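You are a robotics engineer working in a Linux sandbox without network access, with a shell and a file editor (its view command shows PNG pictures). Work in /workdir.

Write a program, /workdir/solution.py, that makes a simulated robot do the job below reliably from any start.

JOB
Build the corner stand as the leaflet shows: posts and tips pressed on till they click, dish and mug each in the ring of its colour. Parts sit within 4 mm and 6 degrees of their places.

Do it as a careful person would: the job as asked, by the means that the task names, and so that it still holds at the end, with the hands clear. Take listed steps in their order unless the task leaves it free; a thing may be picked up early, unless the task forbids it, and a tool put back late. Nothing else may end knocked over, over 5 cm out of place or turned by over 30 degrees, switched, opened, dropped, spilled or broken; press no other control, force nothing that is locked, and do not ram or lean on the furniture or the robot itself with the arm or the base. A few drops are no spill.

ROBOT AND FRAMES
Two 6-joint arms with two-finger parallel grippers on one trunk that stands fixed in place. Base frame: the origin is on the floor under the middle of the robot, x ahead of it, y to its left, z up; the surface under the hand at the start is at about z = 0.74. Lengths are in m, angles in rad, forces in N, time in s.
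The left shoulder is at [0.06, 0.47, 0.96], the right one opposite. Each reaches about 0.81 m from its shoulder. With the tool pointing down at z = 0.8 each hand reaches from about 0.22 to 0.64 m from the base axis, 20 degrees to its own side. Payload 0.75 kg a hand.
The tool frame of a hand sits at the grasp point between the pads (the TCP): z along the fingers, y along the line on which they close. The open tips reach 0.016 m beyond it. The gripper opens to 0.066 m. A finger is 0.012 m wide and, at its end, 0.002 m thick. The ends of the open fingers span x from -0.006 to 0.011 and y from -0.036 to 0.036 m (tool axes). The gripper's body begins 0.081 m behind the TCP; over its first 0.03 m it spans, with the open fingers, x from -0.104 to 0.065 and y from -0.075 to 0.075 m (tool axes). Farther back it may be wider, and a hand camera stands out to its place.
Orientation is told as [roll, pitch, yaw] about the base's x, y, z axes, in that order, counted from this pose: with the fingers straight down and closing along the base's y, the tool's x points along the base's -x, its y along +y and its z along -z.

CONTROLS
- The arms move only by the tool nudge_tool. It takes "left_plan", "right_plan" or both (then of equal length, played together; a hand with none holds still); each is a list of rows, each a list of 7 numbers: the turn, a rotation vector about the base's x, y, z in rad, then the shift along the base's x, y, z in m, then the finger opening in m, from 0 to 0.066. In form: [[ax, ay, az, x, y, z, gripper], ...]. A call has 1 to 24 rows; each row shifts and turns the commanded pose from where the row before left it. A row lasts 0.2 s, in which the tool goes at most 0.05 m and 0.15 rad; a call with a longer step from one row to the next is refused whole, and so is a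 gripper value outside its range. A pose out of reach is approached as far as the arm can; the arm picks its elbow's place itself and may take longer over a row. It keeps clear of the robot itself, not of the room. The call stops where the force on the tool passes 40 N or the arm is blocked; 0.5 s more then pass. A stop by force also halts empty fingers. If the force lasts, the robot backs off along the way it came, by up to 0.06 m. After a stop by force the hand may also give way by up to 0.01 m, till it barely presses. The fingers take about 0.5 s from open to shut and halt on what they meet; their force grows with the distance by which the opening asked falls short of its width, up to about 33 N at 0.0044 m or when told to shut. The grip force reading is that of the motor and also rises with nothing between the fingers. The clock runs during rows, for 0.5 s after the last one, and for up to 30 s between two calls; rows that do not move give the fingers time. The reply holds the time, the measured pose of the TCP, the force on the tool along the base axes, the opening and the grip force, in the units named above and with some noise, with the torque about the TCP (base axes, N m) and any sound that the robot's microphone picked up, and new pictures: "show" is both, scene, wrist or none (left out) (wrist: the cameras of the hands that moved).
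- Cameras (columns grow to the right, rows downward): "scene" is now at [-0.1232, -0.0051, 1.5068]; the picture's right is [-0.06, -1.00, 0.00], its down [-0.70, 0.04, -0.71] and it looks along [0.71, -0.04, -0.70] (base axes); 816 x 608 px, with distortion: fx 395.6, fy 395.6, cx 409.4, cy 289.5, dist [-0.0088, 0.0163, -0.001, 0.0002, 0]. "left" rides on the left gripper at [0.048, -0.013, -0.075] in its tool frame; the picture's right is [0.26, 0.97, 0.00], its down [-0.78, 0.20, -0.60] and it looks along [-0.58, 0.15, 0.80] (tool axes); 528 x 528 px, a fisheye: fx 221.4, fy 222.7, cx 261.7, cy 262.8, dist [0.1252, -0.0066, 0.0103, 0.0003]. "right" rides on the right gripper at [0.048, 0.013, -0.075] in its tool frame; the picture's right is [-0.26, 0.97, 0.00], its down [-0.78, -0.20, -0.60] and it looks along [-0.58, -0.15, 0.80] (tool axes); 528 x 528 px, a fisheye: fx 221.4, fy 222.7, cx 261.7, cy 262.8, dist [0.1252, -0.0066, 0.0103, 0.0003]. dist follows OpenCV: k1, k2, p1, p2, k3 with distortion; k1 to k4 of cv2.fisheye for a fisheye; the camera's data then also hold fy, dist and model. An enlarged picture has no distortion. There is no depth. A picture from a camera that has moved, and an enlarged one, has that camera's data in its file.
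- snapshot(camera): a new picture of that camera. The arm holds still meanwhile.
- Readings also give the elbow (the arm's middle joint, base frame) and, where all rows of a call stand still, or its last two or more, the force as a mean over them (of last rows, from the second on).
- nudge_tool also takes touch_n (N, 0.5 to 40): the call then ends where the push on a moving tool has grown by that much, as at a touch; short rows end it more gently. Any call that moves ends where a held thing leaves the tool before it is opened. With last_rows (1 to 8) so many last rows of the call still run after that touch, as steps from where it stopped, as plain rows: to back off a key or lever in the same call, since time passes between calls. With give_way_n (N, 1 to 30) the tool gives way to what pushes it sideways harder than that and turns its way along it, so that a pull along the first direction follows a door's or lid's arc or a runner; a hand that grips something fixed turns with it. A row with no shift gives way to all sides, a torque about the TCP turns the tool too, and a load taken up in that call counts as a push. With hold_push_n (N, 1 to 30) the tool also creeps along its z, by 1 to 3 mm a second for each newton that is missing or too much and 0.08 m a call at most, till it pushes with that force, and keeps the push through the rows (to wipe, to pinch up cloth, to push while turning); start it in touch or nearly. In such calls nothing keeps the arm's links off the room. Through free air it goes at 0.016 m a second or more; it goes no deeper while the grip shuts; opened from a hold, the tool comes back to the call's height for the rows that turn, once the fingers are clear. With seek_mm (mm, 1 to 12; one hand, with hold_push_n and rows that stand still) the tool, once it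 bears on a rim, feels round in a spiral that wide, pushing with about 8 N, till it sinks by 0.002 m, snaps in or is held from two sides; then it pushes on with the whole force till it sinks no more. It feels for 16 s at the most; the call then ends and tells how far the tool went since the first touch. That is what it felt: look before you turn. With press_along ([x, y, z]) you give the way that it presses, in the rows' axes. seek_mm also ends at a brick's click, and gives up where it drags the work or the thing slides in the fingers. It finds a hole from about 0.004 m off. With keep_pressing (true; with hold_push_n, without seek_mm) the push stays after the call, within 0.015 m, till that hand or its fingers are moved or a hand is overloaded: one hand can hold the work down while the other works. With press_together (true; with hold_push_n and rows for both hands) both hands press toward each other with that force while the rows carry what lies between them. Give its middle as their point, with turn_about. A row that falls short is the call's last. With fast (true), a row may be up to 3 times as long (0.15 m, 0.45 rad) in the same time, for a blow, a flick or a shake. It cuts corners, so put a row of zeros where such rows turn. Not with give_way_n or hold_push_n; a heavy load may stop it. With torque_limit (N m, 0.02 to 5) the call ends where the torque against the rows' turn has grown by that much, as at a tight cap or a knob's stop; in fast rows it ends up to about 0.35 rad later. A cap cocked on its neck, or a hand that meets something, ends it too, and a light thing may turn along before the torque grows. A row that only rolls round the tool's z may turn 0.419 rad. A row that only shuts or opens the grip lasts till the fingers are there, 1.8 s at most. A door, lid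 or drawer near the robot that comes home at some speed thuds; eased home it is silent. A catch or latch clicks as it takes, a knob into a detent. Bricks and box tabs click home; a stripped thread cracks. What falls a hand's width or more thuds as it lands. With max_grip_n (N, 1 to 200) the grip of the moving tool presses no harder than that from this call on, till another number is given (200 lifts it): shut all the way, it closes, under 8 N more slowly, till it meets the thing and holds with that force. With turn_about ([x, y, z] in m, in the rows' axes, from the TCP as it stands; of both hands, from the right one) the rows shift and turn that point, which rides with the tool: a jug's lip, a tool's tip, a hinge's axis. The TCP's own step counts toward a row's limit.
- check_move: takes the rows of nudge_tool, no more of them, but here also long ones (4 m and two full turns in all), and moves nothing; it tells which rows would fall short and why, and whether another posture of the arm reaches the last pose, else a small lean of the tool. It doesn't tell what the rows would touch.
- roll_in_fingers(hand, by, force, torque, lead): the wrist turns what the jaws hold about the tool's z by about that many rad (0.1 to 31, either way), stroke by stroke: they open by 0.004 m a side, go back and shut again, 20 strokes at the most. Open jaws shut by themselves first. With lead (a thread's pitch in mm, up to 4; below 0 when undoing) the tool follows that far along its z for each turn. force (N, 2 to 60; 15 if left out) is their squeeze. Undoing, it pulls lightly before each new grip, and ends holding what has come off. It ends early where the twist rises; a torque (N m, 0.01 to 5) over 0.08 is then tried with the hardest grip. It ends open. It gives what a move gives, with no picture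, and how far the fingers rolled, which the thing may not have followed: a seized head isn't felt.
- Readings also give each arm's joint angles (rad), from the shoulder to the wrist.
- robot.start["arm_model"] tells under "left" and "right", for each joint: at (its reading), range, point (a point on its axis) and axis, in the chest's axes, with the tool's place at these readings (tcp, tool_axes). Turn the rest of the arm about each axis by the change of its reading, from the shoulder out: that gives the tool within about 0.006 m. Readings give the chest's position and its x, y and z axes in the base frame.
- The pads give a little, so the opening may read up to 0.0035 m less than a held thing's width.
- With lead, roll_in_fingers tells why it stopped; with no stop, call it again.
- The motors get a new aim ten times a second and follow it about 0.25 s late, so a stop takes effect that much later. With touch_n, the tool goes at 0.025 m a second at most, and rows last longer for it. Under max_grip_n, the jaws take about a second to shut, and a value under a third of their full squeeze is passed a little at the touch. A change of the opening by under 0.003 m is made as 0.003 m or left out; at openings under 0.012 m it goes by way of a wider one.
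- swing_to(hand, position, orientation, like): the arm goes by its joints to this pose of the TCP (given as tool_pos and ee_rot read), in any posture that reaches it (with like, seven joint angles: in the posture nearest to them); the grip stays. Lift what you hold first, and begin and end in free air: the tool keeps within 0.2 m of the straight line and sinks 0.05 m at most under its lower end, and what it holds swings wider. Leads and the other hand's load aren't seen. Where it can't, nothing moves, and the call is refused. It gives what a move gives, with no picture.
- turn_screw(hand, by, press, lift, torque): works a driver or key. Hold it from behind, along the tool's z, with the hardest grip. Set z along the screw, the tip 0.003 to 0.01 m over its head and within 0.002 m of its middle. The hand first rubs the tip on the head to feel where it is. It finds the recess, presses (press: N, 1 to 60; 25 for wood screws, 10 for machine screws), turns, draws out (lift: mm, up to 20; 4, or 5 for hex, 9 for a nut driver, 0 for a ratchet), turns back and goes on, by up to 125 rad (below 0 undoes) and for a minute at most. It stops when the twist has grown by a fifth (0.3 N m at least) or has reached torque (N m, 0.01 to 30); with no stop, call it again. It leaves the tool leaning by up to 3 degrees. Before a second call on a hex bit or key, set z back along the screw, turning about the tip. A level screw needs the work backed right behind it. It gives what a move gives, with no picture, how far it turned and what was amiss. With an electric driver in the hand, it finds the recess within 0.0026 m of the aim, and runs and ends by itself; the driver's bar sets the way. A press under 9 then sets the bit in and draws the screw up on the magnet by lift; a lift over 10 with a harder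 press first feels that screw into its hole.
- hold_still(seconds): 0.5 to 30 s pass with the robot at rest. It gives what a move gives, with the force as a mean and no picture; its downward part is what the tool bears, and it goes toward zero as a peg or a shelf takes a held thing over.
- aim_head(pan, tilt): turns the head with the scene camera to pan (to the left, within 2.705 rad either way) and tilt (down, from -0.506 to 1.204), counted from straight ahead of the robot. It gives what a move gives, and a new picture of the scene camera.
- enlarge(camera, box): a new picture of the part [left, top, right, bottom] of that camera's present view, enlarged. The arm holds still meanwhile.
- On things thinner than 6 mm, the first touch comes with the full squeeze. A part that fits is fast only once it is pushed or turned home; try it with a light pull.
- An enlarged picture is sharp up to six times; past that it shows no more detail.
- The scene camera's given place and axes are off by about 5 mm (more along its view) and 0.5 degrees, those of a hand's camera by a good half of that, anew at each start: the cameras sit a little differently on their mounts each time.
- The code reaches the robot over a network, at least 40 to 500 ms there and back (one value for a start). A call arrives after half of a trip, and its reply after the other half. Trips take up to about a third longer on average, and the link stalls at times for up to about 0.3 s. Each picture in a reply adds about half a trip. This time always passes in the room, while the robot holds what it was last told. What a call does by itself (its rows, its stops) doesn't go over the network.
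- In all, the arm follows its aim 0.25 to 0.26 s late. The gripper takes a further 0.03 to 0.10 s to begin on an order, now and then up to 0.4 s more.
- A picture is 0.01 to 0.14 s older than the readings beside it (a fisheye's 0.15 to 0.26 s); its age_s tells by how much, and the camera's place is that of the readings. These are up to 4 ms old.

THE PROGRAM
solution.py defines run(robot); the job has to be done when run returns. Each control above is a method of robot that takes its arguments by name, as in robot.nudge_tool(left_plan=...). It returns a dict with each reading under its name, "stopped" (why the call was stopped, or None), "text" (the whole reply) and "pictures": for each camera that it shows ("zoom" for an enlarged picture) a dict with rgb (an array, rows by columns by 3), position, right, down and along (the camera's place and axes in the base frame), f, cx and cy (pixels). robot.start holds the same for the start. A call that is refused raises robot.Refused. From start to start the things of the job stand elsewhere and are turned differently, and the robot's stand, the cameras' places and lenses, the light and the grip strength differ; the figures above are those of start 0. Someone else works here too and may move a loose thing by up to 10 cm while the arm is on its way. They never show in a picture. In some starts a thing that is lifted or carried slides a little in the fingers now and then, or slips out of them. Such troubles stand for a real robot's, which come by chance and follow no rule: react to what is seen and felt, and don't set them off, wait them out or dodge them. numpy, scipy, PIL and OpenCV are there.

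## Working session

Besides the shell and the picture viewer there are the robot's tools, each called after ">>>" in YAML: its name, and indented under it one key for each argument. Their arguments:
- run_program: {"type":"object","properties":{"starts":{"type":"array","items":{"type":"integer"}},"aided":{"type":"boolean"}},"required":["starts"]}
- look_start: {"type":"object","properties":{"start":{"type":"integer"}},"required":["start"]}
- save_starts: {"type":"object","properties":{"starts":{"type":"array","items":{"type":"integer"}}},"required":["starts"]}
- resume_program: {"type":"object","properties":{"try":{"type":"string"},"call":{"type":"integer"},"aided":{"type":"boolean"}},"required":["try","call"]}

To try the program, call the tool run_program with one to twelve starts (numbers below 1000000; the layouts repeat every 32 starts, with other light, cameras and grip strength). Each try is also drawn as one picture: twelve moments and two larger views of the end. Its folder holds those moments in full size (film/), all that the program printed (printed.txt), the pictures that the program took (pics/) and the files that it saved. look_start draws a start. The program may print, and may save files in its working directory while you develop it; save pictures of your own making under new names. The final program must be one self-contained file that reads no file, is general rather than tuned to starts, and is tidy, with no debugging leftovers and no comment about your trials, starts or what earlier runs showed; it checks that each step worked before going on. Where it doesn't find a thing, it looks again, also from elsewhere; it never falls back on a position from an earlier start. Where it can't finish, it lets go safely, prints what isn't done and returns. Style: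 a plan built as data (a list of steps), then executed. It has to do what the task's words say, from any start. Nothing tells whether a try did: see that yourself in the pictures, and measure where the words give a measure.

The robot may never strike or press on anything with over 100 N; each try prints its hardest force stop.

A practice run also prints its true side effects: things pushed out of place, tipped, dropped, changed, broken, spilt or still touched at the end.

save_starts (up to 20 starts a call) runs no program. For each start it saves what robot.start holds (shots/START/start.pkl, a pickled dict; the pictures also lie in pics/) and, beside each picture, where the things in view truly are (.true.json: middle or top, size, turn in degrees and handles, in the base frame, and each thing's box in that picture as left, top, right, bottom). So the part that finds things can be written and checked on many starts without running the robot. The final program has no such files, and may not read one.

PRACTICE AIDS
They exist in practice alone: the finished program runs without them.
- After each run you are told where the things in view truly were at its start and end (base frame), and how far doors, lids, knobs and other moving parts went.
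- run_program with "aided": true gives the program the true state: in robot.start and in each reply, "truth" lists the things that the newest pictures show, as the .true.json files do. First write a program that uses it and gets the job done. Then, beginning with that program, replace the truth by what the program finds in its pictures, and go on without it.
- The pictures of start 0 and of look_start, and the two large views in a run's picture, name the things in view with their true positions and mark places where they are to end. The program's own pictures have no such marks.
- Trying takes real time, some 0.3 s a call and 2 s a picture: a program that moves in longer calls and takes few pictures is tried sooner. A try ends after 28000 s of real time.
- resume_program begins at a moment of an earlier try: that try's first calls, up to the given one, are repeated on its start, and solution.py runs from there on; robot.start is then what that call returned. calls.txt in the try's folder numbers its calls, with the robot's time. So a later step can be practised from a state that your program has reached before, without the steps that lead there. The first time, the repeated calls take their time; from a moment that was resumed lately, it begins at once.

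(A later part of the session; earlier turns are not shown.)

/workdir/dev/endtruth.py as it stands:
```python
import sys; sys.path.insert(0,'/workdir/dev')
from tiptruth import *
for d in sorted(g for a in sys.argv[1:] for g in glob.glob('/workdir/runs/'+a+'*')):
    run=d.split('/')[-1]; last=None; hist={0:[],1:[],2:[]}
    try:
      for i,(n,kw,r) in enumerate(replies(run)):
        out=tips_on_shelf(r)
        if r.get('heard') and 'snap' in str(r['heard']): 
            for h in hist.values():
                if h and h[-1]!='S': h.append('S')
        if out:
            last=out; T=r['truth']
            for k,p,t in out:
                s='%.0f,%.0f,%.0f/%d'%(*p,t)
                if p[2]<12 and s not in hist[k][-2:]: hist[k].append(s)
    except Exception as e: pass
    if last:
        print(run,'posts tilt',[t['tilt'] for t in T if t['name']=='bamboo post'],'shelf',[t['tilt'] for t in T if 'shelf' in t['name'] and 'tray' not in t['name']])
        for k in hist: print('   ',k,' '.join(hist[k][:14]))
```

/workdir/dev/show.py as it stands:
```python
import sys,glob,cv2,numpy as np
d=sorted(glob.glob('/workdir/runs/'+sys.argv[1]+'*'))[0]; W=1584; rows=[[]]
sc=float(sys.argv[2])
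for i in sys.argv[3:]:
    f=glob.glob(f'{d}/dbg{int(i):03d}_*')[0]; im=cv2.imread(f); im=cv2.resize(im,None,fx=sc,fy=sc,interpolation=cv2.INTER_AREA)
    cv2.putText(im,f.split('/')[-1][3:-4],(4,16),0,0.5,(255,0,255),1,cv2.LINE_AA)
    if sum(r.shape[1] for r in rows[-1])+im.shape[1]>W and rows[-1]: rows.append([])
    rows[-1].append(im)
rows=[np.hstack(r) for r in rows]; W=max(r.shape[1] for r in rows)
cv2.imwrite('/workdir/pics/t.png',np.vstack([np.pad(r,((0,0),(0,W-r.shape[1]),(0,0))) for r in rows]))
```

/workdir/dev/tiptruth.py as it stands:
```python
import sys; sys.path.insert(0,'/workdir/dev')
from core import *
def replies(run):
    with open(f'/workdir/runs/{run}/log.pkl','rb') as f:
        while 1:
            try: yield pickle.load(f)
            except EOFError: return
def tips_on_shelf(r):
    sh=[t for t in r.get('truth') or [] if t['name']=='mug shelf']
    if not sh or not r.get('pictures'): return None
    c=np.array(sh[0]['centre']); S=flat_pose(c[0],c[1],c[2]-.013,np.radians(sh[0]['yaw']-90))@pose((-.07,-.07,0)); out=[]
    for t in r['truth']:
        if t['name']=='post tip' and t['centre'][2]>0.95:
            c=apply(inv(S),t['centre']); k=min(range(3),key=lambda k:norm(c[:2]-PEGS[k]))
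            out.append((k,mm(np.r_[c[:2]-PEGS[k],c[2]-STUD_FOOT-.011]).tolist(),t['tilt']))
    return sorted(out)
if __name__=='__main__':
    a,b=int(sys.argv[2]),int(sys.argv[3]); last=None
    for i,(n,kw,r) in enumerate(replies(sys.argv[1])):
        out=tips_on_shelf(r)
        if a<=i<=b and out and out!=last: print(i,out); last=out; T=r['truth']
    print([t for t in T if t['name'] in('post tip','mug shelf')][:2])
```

>>> run_program:
  starts: [2,13,31,30,9,20,22,23]
  aided: true

```text
start 2: the program ran to its end; ended at 1134 s after 725 calls; force stops 0; side effects: none; picture: runs/032_start2/film.png
truly, at the start (base frame, m): marble stand base middle [0.45, -0.008, 0.756], turned -94.0 degrees; soap shelf middle [0.341, 0.199, 0.759], turned -89.0 degrees; mug shelf middle [0.511, 0.202, 0.758], turned -89.0 degrees; round soap dish middle [0.545, -0.271, 0.757], turned -134.0 degrees; tooth mug middle [0.66, -0.342, 0.777], turned -160.0 degrees; bamboo post middle [0.462, -0.224, 0.792], turned -93.0 degrees; bamboo post middle [0.46, -0.279, 0.792], turned -93.0 degrees; bamboo post middle [0.457, -0.334, 0.792], turned -93.0 degrees; bamboo post middle [0.398, -0.221, 0.792], turned -93.0 degrees; bamboo post middle [0.395, -0.276, 0.792], turned -93.0 degrees; bamboo post middle [0.393, -0.331, 0.792], turned -93.0 degrees; post tip middle [0.395, -0.154, 0.749], turned -8.0 degrees; post tip middle [0.569, -0.139, 0.751], turned -107.0 degrees; post tip middle [0.288, -0.327, 0.756], turned 43.0 degrees; black post tray middle [0.425, -0.277, 0.747], turned -93.0 degrees; black shelf tray middle [0.426, 0.201, 0.745], turned -89.0 degrees
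truly, at the end (base frame, m): marble stand base middle [0.449, -0.008, 0.756], turned -95.0 degrees; soap shelf middle [0.449, -0.008, 0.86], turned -95.0 degrees; mug shelf middle [0.448, -0.007, 0.96], turned -95.0 degrees; round soap dish middle [0.456, -0.003, 0.871], turned -63.0 degrees; tooth mug middle [0.456, -0.002, 0.999], turned -152.0 degrees; bamboo post middle [0.501, -0.066, 0.807], turned -106.0 degrees; bamboo post middle [0.401, 0.052, 0.807], turned -20.0 degrees; bamboo post middle [0.5, -0.065, 0.909], turned -147.0 degrees; bamboo post middle [0.401, 0.052, 0.909], turned 65.0 degrees; post tip middle [0.4, 0.053, 0.975], turned -62.0 degrees; post tip middle [0.509, 0.044, 0.975], turned -125.0 degrees; post tip middle [0.499, -0.065, 0.975], turned 166.0 degrees; black post tray middle [0.425, -0.277, 0.747], turned -93.0 degrees
The stand is built.

start 13: the program ran to its end; ended at 1283 s after 701 calls; force stops 0; side effects: none; picture: runs/032_start13/film.png
truly, at the start (base frame, m): marble stand base middle [0.456, 0.044, 0.756], turned -116.0 degrees; soap shelf middle [0.365, 0.254, 0.759], turned -87.0 degrees; mug shelf middle [0.535, 0.262, 0.758], turned -87.0 degrees; round soap dish middle [0.563, -0.167, 0.757], turned -90.0 degrees; tooth mug middle [0.563, -0.253, 0.782], turned -90.0 degrees; bamboo post middle [0.48, -0.155, 0.792], turned -90.0 degrees; bamboo post middle [0.48, -0.21, 0.792], turned -90.0 degrees; bamboo post middle [0.48, -0.265, 0.792], turned -90.0 degrees; bamboo post middle [0.415, -0.155, 0.792], turned -90.0 degrees; bamboo post middle [0.415, -0.21, 0.792], turned -90.0 degrees; bamboo post middle [0.415, -0.265, 0.792], turned -90.0 degrees; post tip middle [0.377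, -0.164, 0.756], turned 169.0 degrees; post tip middle [0.31, -0.278, 0.756], turned 78.0 degrees; post tip middle [0.42, -0.093, 0.751], turned -139.0 degrees; black shelf tray middle [0.45, 0.258, 0.745], turned -87.0 degrees; black post tray middle [0.445, -0.21, 0.747], turned -90.0 degrees
truly, at the end (base frame, m): marble stand base middle [0.456, 0.044, 0.756], turned -116.0 degrees; soap shelf middle [0.456, 0.044, 0.86], turned -116.0 degrees; mug shelf middle [0.457, 0.043, 0.96], turned -116.0 degrees; round soap dish middle [0.466, 0.047, 0.871], turned -19.0 degrees; tooth mug middle [0.466, 0.045, 0.999], turned 0.0 degrees; bamboo post middle [0.483, -0.028, 0.807], turned -40.0 degrees; bamboo post middle [0.433, 0.118, 0.807], turned 176.0 degrees; bamboo post middle [0.484, -0.028, 0.909], turned 18.0 degrees; bamboo post middle [0.433, 0.117, 0.909], turned 77.0 degrees; post tip middle [0.484, -0.029, 0.975], turned -159.0 degrees; post tip middle [0.433, 0.116, 0.975], turned -96.0 degrees; black shelf tray middle [0.45, 0.258, 0.745], turned -87.0 degrees
Trouble: the tip is another way round
Trouble: no arm can take a tip to its seat
The stand is built.

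start 31: the program ran to its end; ended at 1354 s after 758 calls; force stops 0; side effects: none; picture: runs/032_start31/film.png
truly, at the start (base frame, m): marble stand base middle [0.423, 0.069, 0.756], turned -113.0 degrees; soap shelf middle [0.348, 0.308, 0.759], turned -89.0 degrees; mug shelf middle [0.518, 0.312, 0.758], turned -89.0 degrees; round soap dish middle [0.675, -0.224, 0.752], turned 143.0 degrees; tooth mug middle [0.563, -0.203, 0.782], turned -90.0 degrees; bamboo post middle [0.48, -0.105, 0.792], turned -90.0 degrees; bamboo post middle [0.48, -0.16, 0.792], turned -90.0 degrees; bamboo post middle [0.48, -0.215, 0.792], turned -90.0 degrees; bamboo post middle [0.415, -0.105, 0.792], turned -90.0 degrees; bamboo post middle [0.415, -0.16, 0.792], turned -90.0 degrees; bamboo post middle [0.415, -0.215, 0.792], turned -90.0 degrees; post tip middle [0.443, -0.036, 0.749], turned -177.0 degrees; post tip middle [0.299, -0.132, 0.756], turned 149.0 degrees; post tip middle [0.372, -0.118, 0.756], turned 139.0 degrees; black post tray middle [0.445, -0.16, 0.747], turned -90.0 degrees; black shelf tray middle [0.433, 0.31, 0.745], turned -89.0 degrees
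truly, at the end (base frame, m): marble stand base middle [0.423, 0.069, 0.756], turned -113.0 degrees; soap shelf middle [0.424, 0.069, 0.86], turned -113.0 degrees; mug shelf middle [0.424, 0.07, 0.96], turned -113.0 degrees; round soap dish middle [0.433, 0.072, 0.871], turned 142.0 degrees; tooth mug middle [0.434, 0.073, 0.999], turned -144.0 degrees; bamboo post middle [0.396, 0.141, 0.807], turned -148.0 degrees; bamboo post middle [0.453, -0.002, 0.807], turned -69.0 degrees; bamboo post middle [0.496, 0.098, 0.807], turned -127.0 degrees; bamboo post middle [0.454, -0.001, 0.909], turned -127.0 degrees; bamboo post middle [0.397, 0.142, 0.909], turned 166.0 degrees; post tip middle [0.398, 0.143, 0.975], turned -160.0 degrees; post tip middle [0.455, -0.001, 0.975], turned 36.0 degrees; black shelf tray middle [0.433, 0.31, 0.745], turned -89.0 degrees
Trouble: the right arm stopped: right hand out of reach, approached as far as the arm can
Trouble: the right arm stopped: right hand out of reach, approached as far as the arm can
Trouble: the right arm stopped: right hand out of reach, approached as far as the arm can
Trouble: the right arm stopped: right hand out of reach, approached as far as the arm can
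The stand is built.

start 30: the program ran to its end; ended at 3464 s after 1470 calls; force stops 0; side effects: none; picture: runs/032_start30/film.png
truly, at the start (base frame, m): marble stand base middle [0.483, 0.147, 0.756], turned -96.0 degrees; soap shelf middle [0.398, 0.355, 0.759], turned -94.0 degrees; mug shelf middle [0.568, 0.344, 0.758], turned -94.0 degrees; round soap dish middle [0.593, -0.084, 0.757], turned -173.0 degrees; tooth mug middle [0.613, -0.153, 0.782], turned -90.0 degrees; bamboo post middle [0.53, -0.055, 0.792], turned -90.0 degrees; bamboo post middle [0.53, -0.11, 0.792], turned -90.0 degrees; bamboo post middle [0.53, -0.165, 0.792], turned -90.0 degrees; bamboo post middle [0.465, -0.055, 0.792], turned -90.0 degrees; bamboo post middle [0.465, -0.11, 0.792], turned -90.0 degrees; bamboo post middle [0.465, -0.165, 0.792], turned -90.0 degrees; post tip middle [0.357, -0.062, 0.756], turned 95.0 degrees; post tip middle [0.545, 0.009, 0.751], turned -166.0 degrees; post tip middle [0.485, 0.016, 0.749], turned 170.0 degrees; black post tray middle [0.495, -0.11, 0.747], turned -90.0 degrees; black shelf tray middle [0.483, 0.35, 0.745], turned -94.0 degrees
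truly, at the end (base frame, m): marble stand base middle [0.483, 0.147, 0.756], turned -96.0 degrees; soap shelf middle [0.484, 0.146, 0.86], turned -96.0 degrees; mug shelf middle [0.484, 0.146, 0.96], turned -96.0 degrees; round soap dish middle [0.489, 0.151, 0.871], turned 129.0 degrees; tooth mug middle [0.35, 0.038, 0.777], turned -60.0 degrees; bamboo post middle [0.533, 0.088, 0.807], turned -129.0 degrees; bamboo post middle [0.545, 0.196, 0.909], turned -81.0 degrees; bamboo post middle [0.534, 0.088, 0.909], turned -138.0 degrees; bamboo post middle [0.544, 0.197, 0.807], turned -129.0 degrees; bamboo post middle [0.436, 0.208, 0.807], turned -172.0 degrees; bamboo post middle [0.437, 0.208, 0.909], turned 177.0 degrees; post tip middle [0.478, 0.195, 0.973], turned -35.0 degrees; post tip middle [0.545, 0.196, 0.975], turned -155.0 degrees; post tip middle [0.534, 0.087, 0.976], turned 116.0 degrees; black shelf tray middle [0.483, 0.35, 0.745], turned -94.0 degrees
Trouble: the tip is not on its peg
Trouble: the tip is not on its peg
Trouble: the left camera does not show the tip where expected
Trouble: the left camera does not show the tip where expected
Trouble: no arm can take a tip to its seat
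Trouble: the tip is another way round
Trouble: the tip is another way round
Trouble: the tip is another way round
Trouble: the tip is another way round
Trouble: no loose tip is to be seen
Trouble: the left camera does not show the tip where expected
Trouble: no loose tip is to be seen
Trouble: no loose tip is to be seen
Trouble: no loose tip is to be seen
Not done: tip on the mug shelf, mug on the mug shelf

start 9: the program ran to its end; ended at 1124 s after 714 calls; force stops 0; side effects: none; picture: runs/032_start9/film.png
truly, at the start (base frame, m): marble stand base middle [0.44, 0.098, 0.756], turned -98.0 degrees; soap shelf middle [0.368, 0.302, 0.759], turned -87.0 degrees; mug shelf middle [0.538, 0.31, 0.758], turned -87.0 degrees; round soap dish middle [0.583, -0.146, 0.757], turned 178.0 degrees; tooth mug middle [0.675, -0.214, 0.777], turned -96.0 degrees; bamboo post middle [0.48, -0.105, 0.792], turned -90.0 degrees; bamboo post middle [0.48, -0.16, 0.792], turned -90.0 degrees; bamboo post middle [0.48, -0.215, 0.792], turned -90.0 degrees; bamboo post middle [0.415, -0.105, 0.792], turned -90.0 degrees; bamboo post middle [0.415, -0.16, 0.792], turned -90.0 degrees; bamboo post middle [0.415, -0.215, 0.792], turned -90.0 degrees; post tip middle [0.489, -0.035, 0.751], turned -24.0 degrees; post tip middle [0.289, -0.077, 0.756], turned 2.0 degrees; post tip middle [0.294, -0.214, 0.756], turned -123.0 degrees; black post tray middle [0.445, -0.16, 0.747], turned -90.0 degrees; black shelf tray middle [0.453, 0.306, 0.745], turned -87.0 degrees
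truly, at the end (base frame, m): marble stand base middle [0.44, 0.098, 0.756], turned -98.0 degrees; soap shelf middle [0.439, 0.098, 0.86], turned -98.0 degrees; mug shelf middle [0.438, 0.099, 0.96], turned -98.0 degrees; round soap dish middle [0.446, 0.102, 0.871], turned 171.0 degrees; tooth mug middle [0.446, 0.104, 0.999], turned -108.0 degrees; bamboo post middle [0.488, 0.038, 0.807], turned -12.0 degrees; bamboo post middle [0.394, 0.161, 0.909], turned -143.0 degrees; bamboo post middle [0.394, 0.16, 0.807], turned -157.0 degrees; bamboo post middle [0.487, 0.038, 0.909], turned 174.0 degrees; post tip middle [0.487, 0.039, 0.975], turned -130.0 degrees; post tip middle [0.501, 0.147, 0.975], turned 45.0 degrees; post tip middle [0.393, 0.161, 0.975], turned 147.0 degrees; black shelf tray middle [0.453, 0.306, 0.745], turned -87.0 degrees
The stand is built.

start 20: the program ran to its end; ended at 2377 s after 1359 calls; force stops 0; side effects: none; picture: runs/032_start20/film.png
truly, at the start (base frame, m): marble stand base middle [0.504, 0.155, 0.756], turned -109.0 degrees; soap shelf middle [0.406, 0.367, 0.759], turned -90.0 degrees; mug shelf middle [0.576, 0.367, 0.758], turned -90.0 degrees; round soap dish middle [0.614, -0.064, 0.757], turned -4.0 degrees; tooth mug middle [0.707, -0.168, 0.777], turned -72.0 degrees; bamboo post middle [0.519, -0.073, 0.792], turned -90.0 degrees; bamboo post middle [0.519, -0.128, 0.792], turned -90.0 degrees; bamboo post middle [0.518, -0.183, 0.792], turned -90.0 degrees; bamboo post middle [0.454, -0.073, 0.792], turned -90.0 degrees; bamboo post middle [0.454, -0.128, 0.792], turned -90.0 degrees; bamboo post middle [0.453, -0.183, 0.792], turned -90.0 degrees; post tip middle [0.443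, 0.002, 0.751], turned 86.0 degrees; post tip middle [0.355, -0.045, 0.756], turned 168.0 degrees; post tip middle [0.363, -0.168, 0.756], turned 153.0 degrees; black post tray middle [0.484, -0.128, 0.747], turned -90.0 degrees; black shelf tray middle [0.491, 0.367, 0.745], turned -90.0 degrees
truly, at the end (base frame, m): marble stand base middle [0.504, 0.156, 0.756], turned -108.0 degrees; soap shelf middle [0.504, 0.155, 0.86], turned -108.0 degrees; mug shelf middle [0.524, 0.152, 0.918], turned -77.0 degrees; round soap dish middle [0.513, 0.159, 0.871], turned 79.0 degrees; tooth mug middle [0.707, -0.168, 0.777], turned -72.0 degrees; bamboo post middle [0.54, 0.087, 0.807], turned -39.0 degrees; bamboo post middle [0.574, 0.191, 0.909], turned -24.0 degrees; bamboo post middle [0.471, 0.225, 0.909], turned -63.0 degrees; bamboo post middle [0.575, 0.191, 0.807], turned -31.0 degrees; bamboo post middle [0.471, 0.225, 0.807], turned 33.0 degrees; bamboo post middle [0.541, 0.088, 0.909], turned 24.0 degrees; post tip middle [0.351, -0.074, 0.756], turned 69.0 degrees; post tip middle [0.544, 0.218, 0.96], turned -154.0 degrees; post tip middle [0.362, -0.165, 0.756], turned 153.0 degrees; black shelf tray middle [0.491, 0.367, 0.745], turned -90.0 degrees
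Trouble: the left arm stopped: stopped in row 6 (left hand): the held thing left the tool; the commanded pose is now the measured one
Trouble: the right arm stopped: stopped in row 22 (right hand): the held thing left the tool; the commanded pose is now the measured one
Trouble: the tip is not on its peg
Trouble: the fingers did not close on the tip
Trouble: the left camera does not show the things near it where expected
Trouble: the left camera does not show the things near it where expected
Trouble: the left camera does not show the things near it where expected
Trouble: no loose dish is to be seen
Trouble: no loose dish is to be seen
Trouble: no loose dish is to be seen
Trouble: no loose dish is to be seen
Trouble: no loose dish is to be seen
Trouble: no loose dish is to be seen
Trouble: no loose dish is to be seen
Trouble: no loose dish is to be seen
Trouble: no loose dish is to be seen
Trouble: no loose dish is to be seen
Trouble: no loose dish is to be seen
Not done: dish on the soap shelf, tip on the mug shelf, tip on the mug shelf, mug on the mug shelf

start 22: the program ran to its end; ended at 1469 s after 693 calls; force stops 0; side effects: none; picture: runs/032_start22/film.png
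truly, at the start (base frame, m): marble stand base middle [0.435, 0.088, 0.756], turned -85.0 degrees; soap shelf middle [0.354, 0.311, 0.759], turned -88.0 degrees; mug shelf middle [0.524, 0.318, 0.758], turned -88.0 degrees; round soap dish middle [0.563, -0.117, 0.757], turned -90.0 degrees; tooth mug middle [0.67, -0.224, 0.777], turned 65.0 degrees; bamboo post middle [0.48, -0.105, 0.792], turned -90.0 degrees; bamboo post middle [0.48, -0.16, 0.792], turned -90.0 degrees; bamboo post middle [0.48, -0.215, 0.792], turned -90.0 degrees; bamboo post middle [0.415, -0.105, 0.792], turned -90.0 degrees; bamboo post middle [0.415, -0.16, 0.792], turned -90.0 degrees; bamboo post middle [0.415, -0.215, 0.792], turned -90.0 degrees; post tip middle [0.354, -0.038, 0.751], turned -166.0 degrees; post tip middle [0.288, -0.176, 0.756], turned -7.0 degrees; post tip middle [0.374, -0.204, 0.756], turned 129.0 degrees; black post tray middle [0.445, -0.16, 0.747], turned -90.0 degrees; black shelf tray middle [0.439, 0.315, 0.745], turned -88.0 degrees
truly, at the end (base frame, m): marble stand base middle [0.435, 0.088, 0.756], turned -84.0 degrees; soap shelf middle [0.434, 0.088, 0.86], turned -84.0 degrees; mug shelf middle [0.433, 0.088, 0.96], turned -84.0 degrees; round soap dish middle [0.44, 0.094, 0.871], turned -40.0 degrees; tooth mug middle [0.438, 0.094, 0.999], turned 130.0 degrees; bamboo post middle [0.496, 0.04, 0.807], turned -8.0 degrees; bamboo post middle [0.377, 0.138, 0.807], turned -11.0 degrees; bamboo post middle [0.495, 0.041, 0.909], turned -178.0 degrees; bamboo post middle [0.376, 0.138, 0.909], turned 72.0 degrees; post tip middle [0.484, 0.149, 0.975], turned 148.0 degrees; post tip middle [0.494, 0.041, 0.975], turned 7.0 degrees; post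 tip middle [0.375, 0.139, 0.975], turned 46.0 degrees; black shelf tray middle [0.439, 0.315, 0.745], turned -88.0 degrees
Trouble: the right camera does not show the things near it where expected
Trouble: the tip is another way round
Trouble: the tip is another way round
The stand is built.

start 23: the program ran to its end; ended at 1133 s after 704 calls; force stops 0; side effects: none; picture: runs/032_start23/film.png
truly, at the start (base frame, m): marble stand base middle [0.411, 0.08, 0.756], turned -95.0 degrees; soap shelf middle [0.349, 0.305, 0.759], turned -92.0 degrees; mug shelf middle [0.519, 0.3, 0.758], turned -92.0 degrees; round soap dish middle [0.554, -0.126, 0.757], turned -135.0 degrees; tooth mug middle [0.701, -0.174, 0.777], turned 25.0 degrees; bamboo post middle [0.48, -0.105, 0.792], turned -90.0 degrees; bamboo post middle [0.48, -0.16, 0.792], turned -90.0 degrees; bamboo post middle [0.48, -0.215, 0.792], turned -90.0 degrees; bamboo post middle [0.415, -0.105, 0.792], turned -90.0 degrees; bamboo post middle [0.415, -0.16, 0.792], turned -90.0 degrees; bamboo post middle [0.415, -0.215, 0.792], turned -90.0 degrees; post tip middle [0.305, -0.202, 0.756], turned -59.0 degrees; post tip middle [0.491, -0.042, 0.751], turned 74.0 degrees; post tip middle [0.54, -0.039, 0.751], turned -150.0 degrees; black shelf tray middle [0.434, 0.302, 0.745], turned -92.0 degrees; black post tray middle [0.445, -0.16, 0.747], turned -90.0 degrees
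truly, at the end (base frame, m): marble stand base middle [0.411, 0.08, 0.756], turned -95.0 degrees; soap shelf middle [0.411, 0.079, 0.86], turned -95.0 degrees; mug shelf middle [0.411, 0.078, 0.96], turned -95.0 degrees; round soap dish middle [0.418, 0.085, 0.871], turned -159.0 degrees; tooth mug middle [0.417, 0.084, 0.999], turned 49.0 degrees; bamboo post middle [0.462, 0.022, 0.807], turned -119.0 degrees; bamboo post middle [0.363, 0.14, 0.807], turned -105.0 degrees; bamboo post middle [0.463, 0.021, 0.909], turned -172.0 degrees; bamboo post middle [0.363, 0.139, 0.909], turned 175.0 degrees; post tip middle [0.463, 0.021, 0.975], turned 168.0 degrees; post tip middle [0.363, 0.138, 0.975], turned 64.0 degrees; post tip middle [0.472, 0.13, 0.975], turned -124.0 degrees; black shelf tray middle [0.434, 0.302, 0.745], turned -92.0 degrees
The stand is built.
```

```bash
cd /workdir && python dev/endtruth.py 032_ 2>&1 | cut -c1-220
```

```text
032_start13 posts tilt [0, 0, 0, 0] shelf [0, 0]
    0 1,0,6/4 S -0,1,0/0 -0,-0,0/0 S 1,0,0/0 S -0,-0,1/0 1,0,0/0
    1 1,-2,5/4 S 0,-1,0/0 S -1,-1,0/0 0,-1,0/0
    2 0,1,5/1 S 0,1,0/0 -1,0,0/0
032_start2 posts tilt [0, 0, 0, 0] shelf [0, 0]
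    0 -0,1,11/1 1,-1,5/2 S 1,-0,0/0 S -0,-1,0/0 S 1,-0,0/0 -0,-0,0/0
    1 -1,-1,5/6 S 0,-0,0/0 -1,-1,0/0 S 0,-0,0/0
    2 0,2,5/10 S -0,0,0/0
032_start20 posts tilt [0, 0, 0, 0, 0, 0] shelf [0, 39]
    0 -0,-0,5/0 S -0,-0,0/0 1,0,0/0 3,-3,-1/12 8,-6,2/24 8,-6,3/24 10,-9,1/30 10,-9,0/30
    1 2,-1,6/6 -0,3,3/18
    2 
032_start22 posts tilt [0, 0, 0, 0] shelf [0, 0]
    0 -0,-0,3/2 S -0,-0,0/0 -1,1,0/0 S -0,1,0/0 S -1,1,0/0 -0,1,1/1
    1 0,1,5/3 S 0,-0,0/0 1,0,0/0 S 0,-0,0/0 0,1,0/1
    2 -1,0,6/3 S -1,-1,0/0 -1,0,0/1
032_start23 posts tilt [0, 0, 0, 0] shelf [0, 0]
    0 1,-1,5/3 S -0,1,0/0 1,-1,0/0 S -0,-0,0/0 1,-1,0/0 1,-0,0/0 -0,-1,0/0 S 1,-1,0/0 -0,-1,0/0
    1 -1,-2,5/4 S 0,-0,0/0 -1,-1,0/0 -1,-0,0/0 S -1,-1,0/0
    2 -0,0,8/1 S -0,0,0/0
032_start30 posts tilt [0, 0, 0, 0, 0, 0] shelf [0, 0]
    0 -0,1,5/5 S 1,-0,0/0 S -0,1,0/0 -0,-0,0/0 1,-0,0/0
    1 -1,-0,4/0 S 0,-0,0/0 0,-1,1/3 0,-1,1/2 1,0,1/2 0,-0,1/1
    2 -0,-1,9/3 3,6,3/41 -42,8,-2/153
032_start31 posts tilt [0, 0, 0, 0, 0] shelf [0, 0]
    0 -0,-0,3/3 S 0,1,0/0 0,-0,0/0 S 0,1,0/0 S -1,0,0/0 -0,-0,0/0
    1 1,0,4/3 S 1,0,0/0 S -0,-0,0/0 0,-1,0/0
    2 -0,0,1/1 -0,0,0/0 -1,-1,0/0
032_start9 posts tilt [0, 0, 0, 0] shelf [0, 0]
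    0 0,-0,5/2 S 0,-0,0/0 S -1,-0,0/0 0,-0,0/0 S 0,-0,1/0 0,-0,0/0
    1 0,0,6/2 S 0,-1,0/0 0,-1,1/3 -1,-1,0/0 S 0,-1,0/0 -1,-1,0/0
    2 -1,-1,9/7 S -0,-0,0/0 -0,1,0/0
```

```bash
cd /workdir && bash dev/brief.sh 032_start20 | cut -c1-260 | head -40; bash dev/brief.sh 032_start30 | cut -c1-260 | tail -34
```

```text
== /workdir/runs/032_start20
37 t279 #4 post l c0.9 l0.60 | seat | d(0.6,0.9) | snap@8.0  minq 0.80/0.75 n6
77 t366 #10 post l c2.2 l0.80 | seat | d(0.2,1.8) | snap@18.0  minq 0.72/0.71 n6
117 t452 #16 post l c2.3 l0.80 | seat | d(0.6,1.4) | snap@13.0  minq 0.79/0.69 n6
157 t536 #22 soap shelf l c0.2 l0.00 | **170 #24 STOPPED stopped in row 6 (left hand): the held thing left the tool; the commanded pose is now the measured one  minq 0.93/0.97 n2
**170 #24 PRINT Trouble: the left arm stopped: stopped in row 6 (left hand): the held thing left the tool; the commanded pose is now the measured one
179 t576 #24 soap shelf l c0.4 l0.10 | seat | d(0.4,3.) | d(0.1,1.3)  minq 0.76/0.87 n7
216 t655 #31 dish r c6.9 l0.60 | stop | thud | **233 #33 STOPPED stopped in row 22 (right hand): the held thing left the tool; the commanded pose is now the measured one  minq 0.75/0.84 n2
**233 #33 PRINT Trouble: the right arm stopped: stopped in row 22 (right hand): the held thing left the tool; the commanded pose is now the measured one
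243 t719 #33 dish l c0.2 l0.15 | seat | d(2.0,3.5) | d(1.6,0.6)  minq 0.75/0.77 n7
281 t797 #40 post l c4.8 l1.00 | seat | d(0.8,3.4) | snap@15.5  minq 0.76/0.81 n6
326 t881 #46 post r c3.2 l0.90 | seat | d(0.3,1.1) | snap@18.0  minq 0.78/0.76 n6
373 t979 #52 post r c5.4 l0.30 | stop  minq 0.74/0.77 n4
397 t1026 #56 post l c0.2 l0.30 | seat | d(0.9,2.1) | snap@10.5  minq 0.78/0.62 n6
439 t1112 #62 mug shelf l c0.2 l0.20 | seat | d(0.5,0.2) | d(0.3,-0.5)  minq 0.88/0.90 n7
477 t1190 #69 tip l c1.3 l0.50 | seat | d(0.7,6.3) | PUSH l1.18 | d(0.4,4.7) | snap@8.0 | d(0.4,-0.3)  minq 0.67/0.51 n7
529 t1307 #76 tip l c3.1 l0.50 | seat | d(0.3,6.4) | PUSH l1.18 | d(4.3,1.6) | **571 #82 PRINT Trouble: the tip is not on its peg  minq 0.68/0.56 n6
581 t1420 #82 tip l c3.4 l0.71 | **593 #84 PRINT Trouble: the fingers did not close on the tip  minq 0.69/0.47 n2
603 t1461 #84 tip l c3.2 l0.62 | seat | **620 #87 PRINT Trouble: the left camera does not show the things near it where expected  minq 0.44/0.44 n3
seat | **633 #88 PRINT Trouble: the left camera does not show the things near it where expected  minq 0.43/0.48 n1
seat | **646 #89 PRINT Trouble: the left camera does not show the things near it where expected  minq 0.26/0.32 n1
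stop | **724 #99 PRINT Trouble: no loose dish is to be seen  minq 0.46/0.74 n10
**786 #107 PRINT Trouble: no loose dish is to be seen  minq 0.45/1.00 n8
**848 #115 PRINT Trouble: no loose dish is to be seen  minq 0.44/1.00 n8
**910 #123 PRINT Trouble: no loose dish is to be seen  minq 0.46/1.00 n8
**972 #131 PRINT Trouble: no loose dish is to be seen  minq 0.47/1.00 n8
**1034 #139 PRINT Trouble: no loose dish is to be seen  minq 0.46/1.00 n8
**1096 #147 PRINT Trouble: no loose dish is to be seen  minq 0.47/1.00 n8
**1158 #155 PRINT Trouble: no loose dish is to be seen  minq 0.45/1.00 n8
**1220 #163 PRINT Trouble: no loose dish is to be seen  minq 0.45/1.00 n8
**1282 #171 PRINT Trouble: no loose dish is to be seen  minq 0.46/1.00 n8
**1344 #179 PRINT Trouble: no loose dish is to be seen  minq 0.47/1.00 n8
**1359 #179 PRINT Not done: dish on the soap shelf, tip on the mug shelf, tip on the mug shelf, mug on the mug shelf
**1359 #179 end
== /workdir/runs/032_start30
36 t298 #4 tip(aside) l c7.5 l0.60 | stop  minq 0.69/0.82 n4
64 t380 #8 tip(aside) l c8.6 l0.57 | stop  minq 0.63/0.55 n4
91 t466 #12 post l c0.9 l0.60 | seat | d(0.3,1.5) | snap@13.0  minq 0.78/0.77 n6
133 t552 #18 post l c2.1 l0.70 | seat | d(0.3,1.9) | snap@10.5  minq 0.75/0.80 n6
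175 t646 #24 post l c2.2 l0.80 | seat | d(0.9,1.3) | snap@18.0  minq 0.72/0.80 n6
220 t744 #30 soap shelf l c0.2 l0.00 | seat | d(1.0,2.2) | d(0.8,1.7)  minq 0.76/0.94 n7
256 t822 #37 mug(aside) r c6.0 l0.45 | stop  minq 0.66/0.53 n4
283 t893 #41 post(aside) r c5.8 l0.30 | stop  minq 0.83/0.79 n4
309 t952 #45 dish r c7.4 l0.55 | stop  minq 0.45/0.69 n4
334 t1010 #49 dish l c1.3 l0.50 | seat | d(0.4,1.1) | d(1.5,0.6)  minq 0.74/0.67 n7
372 t1102 #56 post l c0.5 l0.60 | seat | d(0.5,0.8) | snap@13.0  minq 0.83/0.75 n6
415 t1197 #62 post r c3.1 l1.00 | seat | d(0.5,1.4) | snap@10.5  minq 0.82/0.81 n6
459 t1293 #68 post l c4.9 l1.00 | seat | d(0.8,2.) | snap@15.5  minq 0.83/0.74 n6
504 t1389 #74 mug shelf l c0.2 l0.20 | seat | d(0.7,1.9) | d(0.1,1.3)  minq 0.88/0.82 n7
539 t1474 #81 tip l c1.3 l0.50 | seat | d(0.7,7.4) | PUSH l1.18 | d(0.5,4.2) | snap@12.0 | d(0.6,-0.3)  minq 0.66/0.58 n7
595 t1610 #88 tip l c2.9 l0.80 | seat | d(0.4,6.5) | PUSH l1.18 | d(0.7,3.) | snap@8.0 | d(3.7,-3.9) | d(1.8,-2.)  minq 0.71/0.46 n8
668 t1789 #96 tip l c2.3 l0.70 | seat | d(0.6,7.5) | PUSH l1.18 | d(0.1,9.1) | **710 #102 PRINT Trouble: the tip is not on its peg  minq 0.49/0.76 n6
719 t1927 #102 tip l c0.3 l0.04 | seat | d(0.7,6.8) | PUSH l1.18 | d(4.0,-1.6) | **755 #108 PRINT Trouble: the tip is not on its peg  minq 0.79/0.43 n6
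765 t2067 #108 tip l c1.2 l0.02 | seat | d(1.4,7.2) | PUSH l1.18 | **807 #114 PRINT Trouble: the left camera does not show the tip where expected  minq 0.78/-0.03 n6
854 t2392 #118 mug(aside) l c5.4 l0.25 | **863 #120 PRINT Trouble: the left camera does not show the tip where expected  minq 0.63/0.70 n2
**927 #128 PRINT Trouble: no arm can take a tip to its seat  minq 0.82/1.00 n8
973 t2849 #132 tip l c3.4 l0.57 | **980 #133 PRINT Trouble: the tip is another way round  minq 0.77/0.39 n1
1029 t3044 #137 tip l c4.1 l0.57 | **1036 #138 PRINT Trouble: the tip is another way round  minq 0.84/0.40 n1
1085 t3258 #142 tip l c4.3 l0.57 | **1092 #143 PRINT Trouble: the tip is another way round  minq 0.50/0.39 n1
1141 t3483 #147 tip l c5.1 l0.57 | **1148 #148 PRINT Trouble: the tip is another way round  minq 0.79/0.39 n1
**1215 #156 PRINT Trouble: no loose tip is to be seen  minq 0.80/1.00 n8
1248 t3889 #156 tip l c3.3 l0.90 | **1252 #157 PRINT Trouble: the left camera does not show the tip where expected  minq 0.79/0.18 n1
**1319 #165 PRINT Trouble: no loose tip is to be seen  minq 0.81/1.00 n8
**1386 #173 PRINT Trouble: no loose tip is to be seen  minq 0.80/1.00 n8
**1453 #181 PRINT Trouble: no loose tip is to be seen  minq 0.81/1.00 n8
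**1470 #181 PRINT Not done: tip on the mug shelf, mug on the mug shelf
**1470 #181 end
```

```bash
cd /workdir && awk '$1>=529 && $1<=625' runs/032_start20/dev.log | cut -c1-190; python dev/tiptruth.py 032_start20 529 625 | cut -c1-200
```

```text
529 1307   look#76 q [0.83 0.51] hand [ 0.4  0.1 -0.1 -0.   0.1 -0.1]  part [ 0.4  0.1 -0.3] err [ 3.4  0.6 -0.3] tilt 0
529 1307   down [ 0.3  0.3 -0.3  0.6  0.9 -1. ]
529 1307 ROUTE tip on the x left cost 3.1 lean 0.50 w20 [0.443 0.008 0.74 ] [-0.92 -0.51  1.1   0.32  0.57 -0.75]
533 1317 ways [0.77 0.67 0.27 0.22 0.29 0.38 0.23 0.37 0.23 0.27 0.33 0.3  0.21 0.21]
533 1317   look#77 q [0.74 0.76] hand [ 0.3  0.5 -0.2 -0.  -0.1  0.4]  part [-0.3  0.   0. ] err [ 0.5 -0.5 -0. ] tilt 0
536 1321 ways [0.84 0.74 0.49 0.26 0.27 0.32 0.36 0.51 0.58 0.31 0.36 0.33 0.24 0.42]
536 1322   look#78 q [0.73 0.84] hand [ 0.  -0.1 -0.3  0.  -0.1  0. ]  part [-0.6 -0.  -0. ] err [ 0.2 -1.1 -0. ] tilt 0
540 1327   grasp miss [-0.4 -0.5  0.4 -0.   0.1 -0. ]
542 1330  deliver seat [0.54  0.093 0.964] gap 17.9 [-0.66 -0.77  0.8  -0.01  1.08 -0.17]
546 1342   look#79 q [0.87 0.79] hand [ 0.7  0.2 -0.4 -0.2  0.  -0.1]  inhand [-0.3  0.1 -0.   0.  -0.2 -0. ] err [ 4.1  0.7 -0.9] tilt 0
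550 1354   look#80 q [0.86 0.73] hand [0.2 0.1 0.1 0.  0.  0. ]  inhand [ 0.1 -0.1  0.   0.2  0.  -0.1] err [ 4.3  0.4 -1.3] tilt 0
554 1366   look#81 q [0.88 0.7 ] hand [ 0.  -0.1  0.1 -0.  -0.   0. ]  inhand [ 0.1 -0.  -0.   0.1  0.2 -0. ] err [ 4.4  0.8 -1.2] tilt 1
559 1383   hover [ 0.1 -0.3 15.2 -0.6 -0.8 -0. ]
561 1388   press 1.5 [-0.1  0.1 -1.6 -0.1 -0.   0.1] F [ 3.9 -2.4  6.7]
561 1388   down [ 0.1  0.3  6.4 -0.9 -1.2 -0.1]
562 1391   press 3 [-2.   0.2 -0.1 -0.  -0.2 -0.1] F [-2.9  1.6  2.7]
563 1393   press 5.5 [-1.8  0.2 -0.2  0.   0.2 -0.2] F [-1.6  0.6  5.6]
564 1395   press 8 [-0.3  0.5 -0.8  0.3  0.5 -0.2] F [-4.   2.3  8.6]
565 1398   press 0 [-0.6  0.6  0.4  0.2  0.2  0.1] F [-1.4  0.5 -2.5]
567 1400  PUSH tip left cost 1.0 lean 1.18 [-0.93 -0.71  1.01  1.23  1.12 -0.21]
571 1407   look#82 q [0.68 0.56] hand [ 0.1 -0.   0.6 -0.2  0.  -0. ]  part [ 5.3 -2.2 -3.4] err [ 7.9 -1.  -4.4] tilt 6
571 1407   down [   4.2   -0.9    1.6    0.5   -1.7 -165.8]
571 1407 PRINT Trouble: the tip is not on its peg
581 1420 recheck tip q0.45 share0.99
581 1420 ROUTE tip on the x left cost 3.4 lean 0.71 w20 [0.545 0.095 0.966] [-0.78 -0.81  0.94  0.48  0.96 -0.99]
585 1428 ways [0.5  0.38 0.13 0.2  0.21 0.19 0.18 0.14 0.13 0.17 0.13 0.16 0.14 0.09]
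585 1428   look#83 q [0.69 0.47] hand [ 0.6 -0.7  0.6  0.1  0.2 -0.2]  part [-1.6 -0.3  0. ] err [ 6.5  0.4 -4.4] tilt 6
588 1432 ways [0.62 0.46 0.37 0.37 0.13 0.31 0.17 0.09 0.24 0.24 0.2  0.21 0.18 0.22]
588 1433   look#84 q [0.72 0.59] hand [ 0.  -0.1 -0.1 -0.1  0.  -0.1]  part [ 1.7 -0.8  0. ] err [ 7.9 -0.2 -4.4] tilt 6
592 1437   grasp miss [ 0.6 -0.7 -1.1 -0.1 -0.5 -0.1]
593 1446 PRINT Trouble: the fingers did not close on the tip
603 1460 recheck tip q0.42 share0.83
603 1461 ROUTE tip on the x left cost 3.2 lean 0.62 w20 [0.541 0.09  0.966] [-0.72 -0.83  0.93  0.21  0.93 -0.55]
607 1468 ways [0.44 0.38 0.26 0.17 0.31 0.23 0.2  0.33 0.33 0.16 0.18 0.22 0.09 0.25]
607 1469   look#85 q [0.76 0.44] hand [ 0.4 -0.1  0.  -0.  -0.  -0.3]  part [ 0.6 -1.1 -0. ] err [ 3.   0.5 -1.4] tilt 18
610 1473 ways [0.51 0.38 0.29 0.26 0.27 0.24 0.31 0.38 0.42 0.13 0.23 0.38 0.2  0.36]
610 1473   look#86 q [0.8 0.5] hand [ 0.4  0.4 -0.4 -0.1  0.  -0.2]  part [ 0.3  0.3 -0. ] err [ 3.3  0.6 -1.4] tilt 18
614 1478   grasp miss [-0.2 -0.2 -0.  -0.7 -0.2  0. ]
616 1484  deliver seat [0.54  0.094 0.964] gap 17.9 [-0.66 -0.86  0.98  0.01  0.86 -0.18]
620 1494 ways [0.49 0.3  0.32 0.43]
620 1497   look#87 q [0.44 0.49] hand [-0.2  1.3  0.2 -0.   0.  -0. ]  inhand [ 0.5  1.4 -0.3 -2.4  5.1  5. ] err [-0.3  1.8 -0.6] tilt 9
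620 1497 PRINT Trouble: the left camera does not show the things near it where expected
529 [(0, [-0.4, -0.2, 0.0], 0)]
545 [(0, [-0.4, -0.2, 0.0], 0), (1, [-1.5, -2.8, 43.0], 0)]
549 [(0, [-0.4, -0.2, 0.0], 0), (1, [1.7, 0.4, 24.0], 0)]
553 [(0, [-0.4, -0.2, 0.0], 0), (1, [1.7, 0.4, 18.0], 1)]
570 [(0, [0.6, 0.1, 0.0], 0), (1, [2.0, -0.6, 6.0], 6)]
599 [(0, [-0.4, -0.2, 0.0], 0), (1, [-0.2, 2.9, 3.0], 18)]
619 [(0, [2.6, -3.1, -1.0], 12), (1, [1.8, -1.5, 18.0], 9)]
625 [(0, [7.9, -5.9, 2.0], 24), (1, [7.8, -8.0, 34.0], 10)]
[{'name': 'mug shelf', 'centre': [0.222, 0.552, 0.981], 'size': [0.14, 0.14, 0.026], 'yaw': -58.0, 'tilt': 24, 'foot_top_z': [0.928, 1.033]}, {'name': 'post tip', 'centre': [0.287, 0.539, 1.03], 'size
```

```bash
cd /workdir && python dev/show.py 032_start20 0.62 80 81 82 83 84 85
```

```text
(no output)
```

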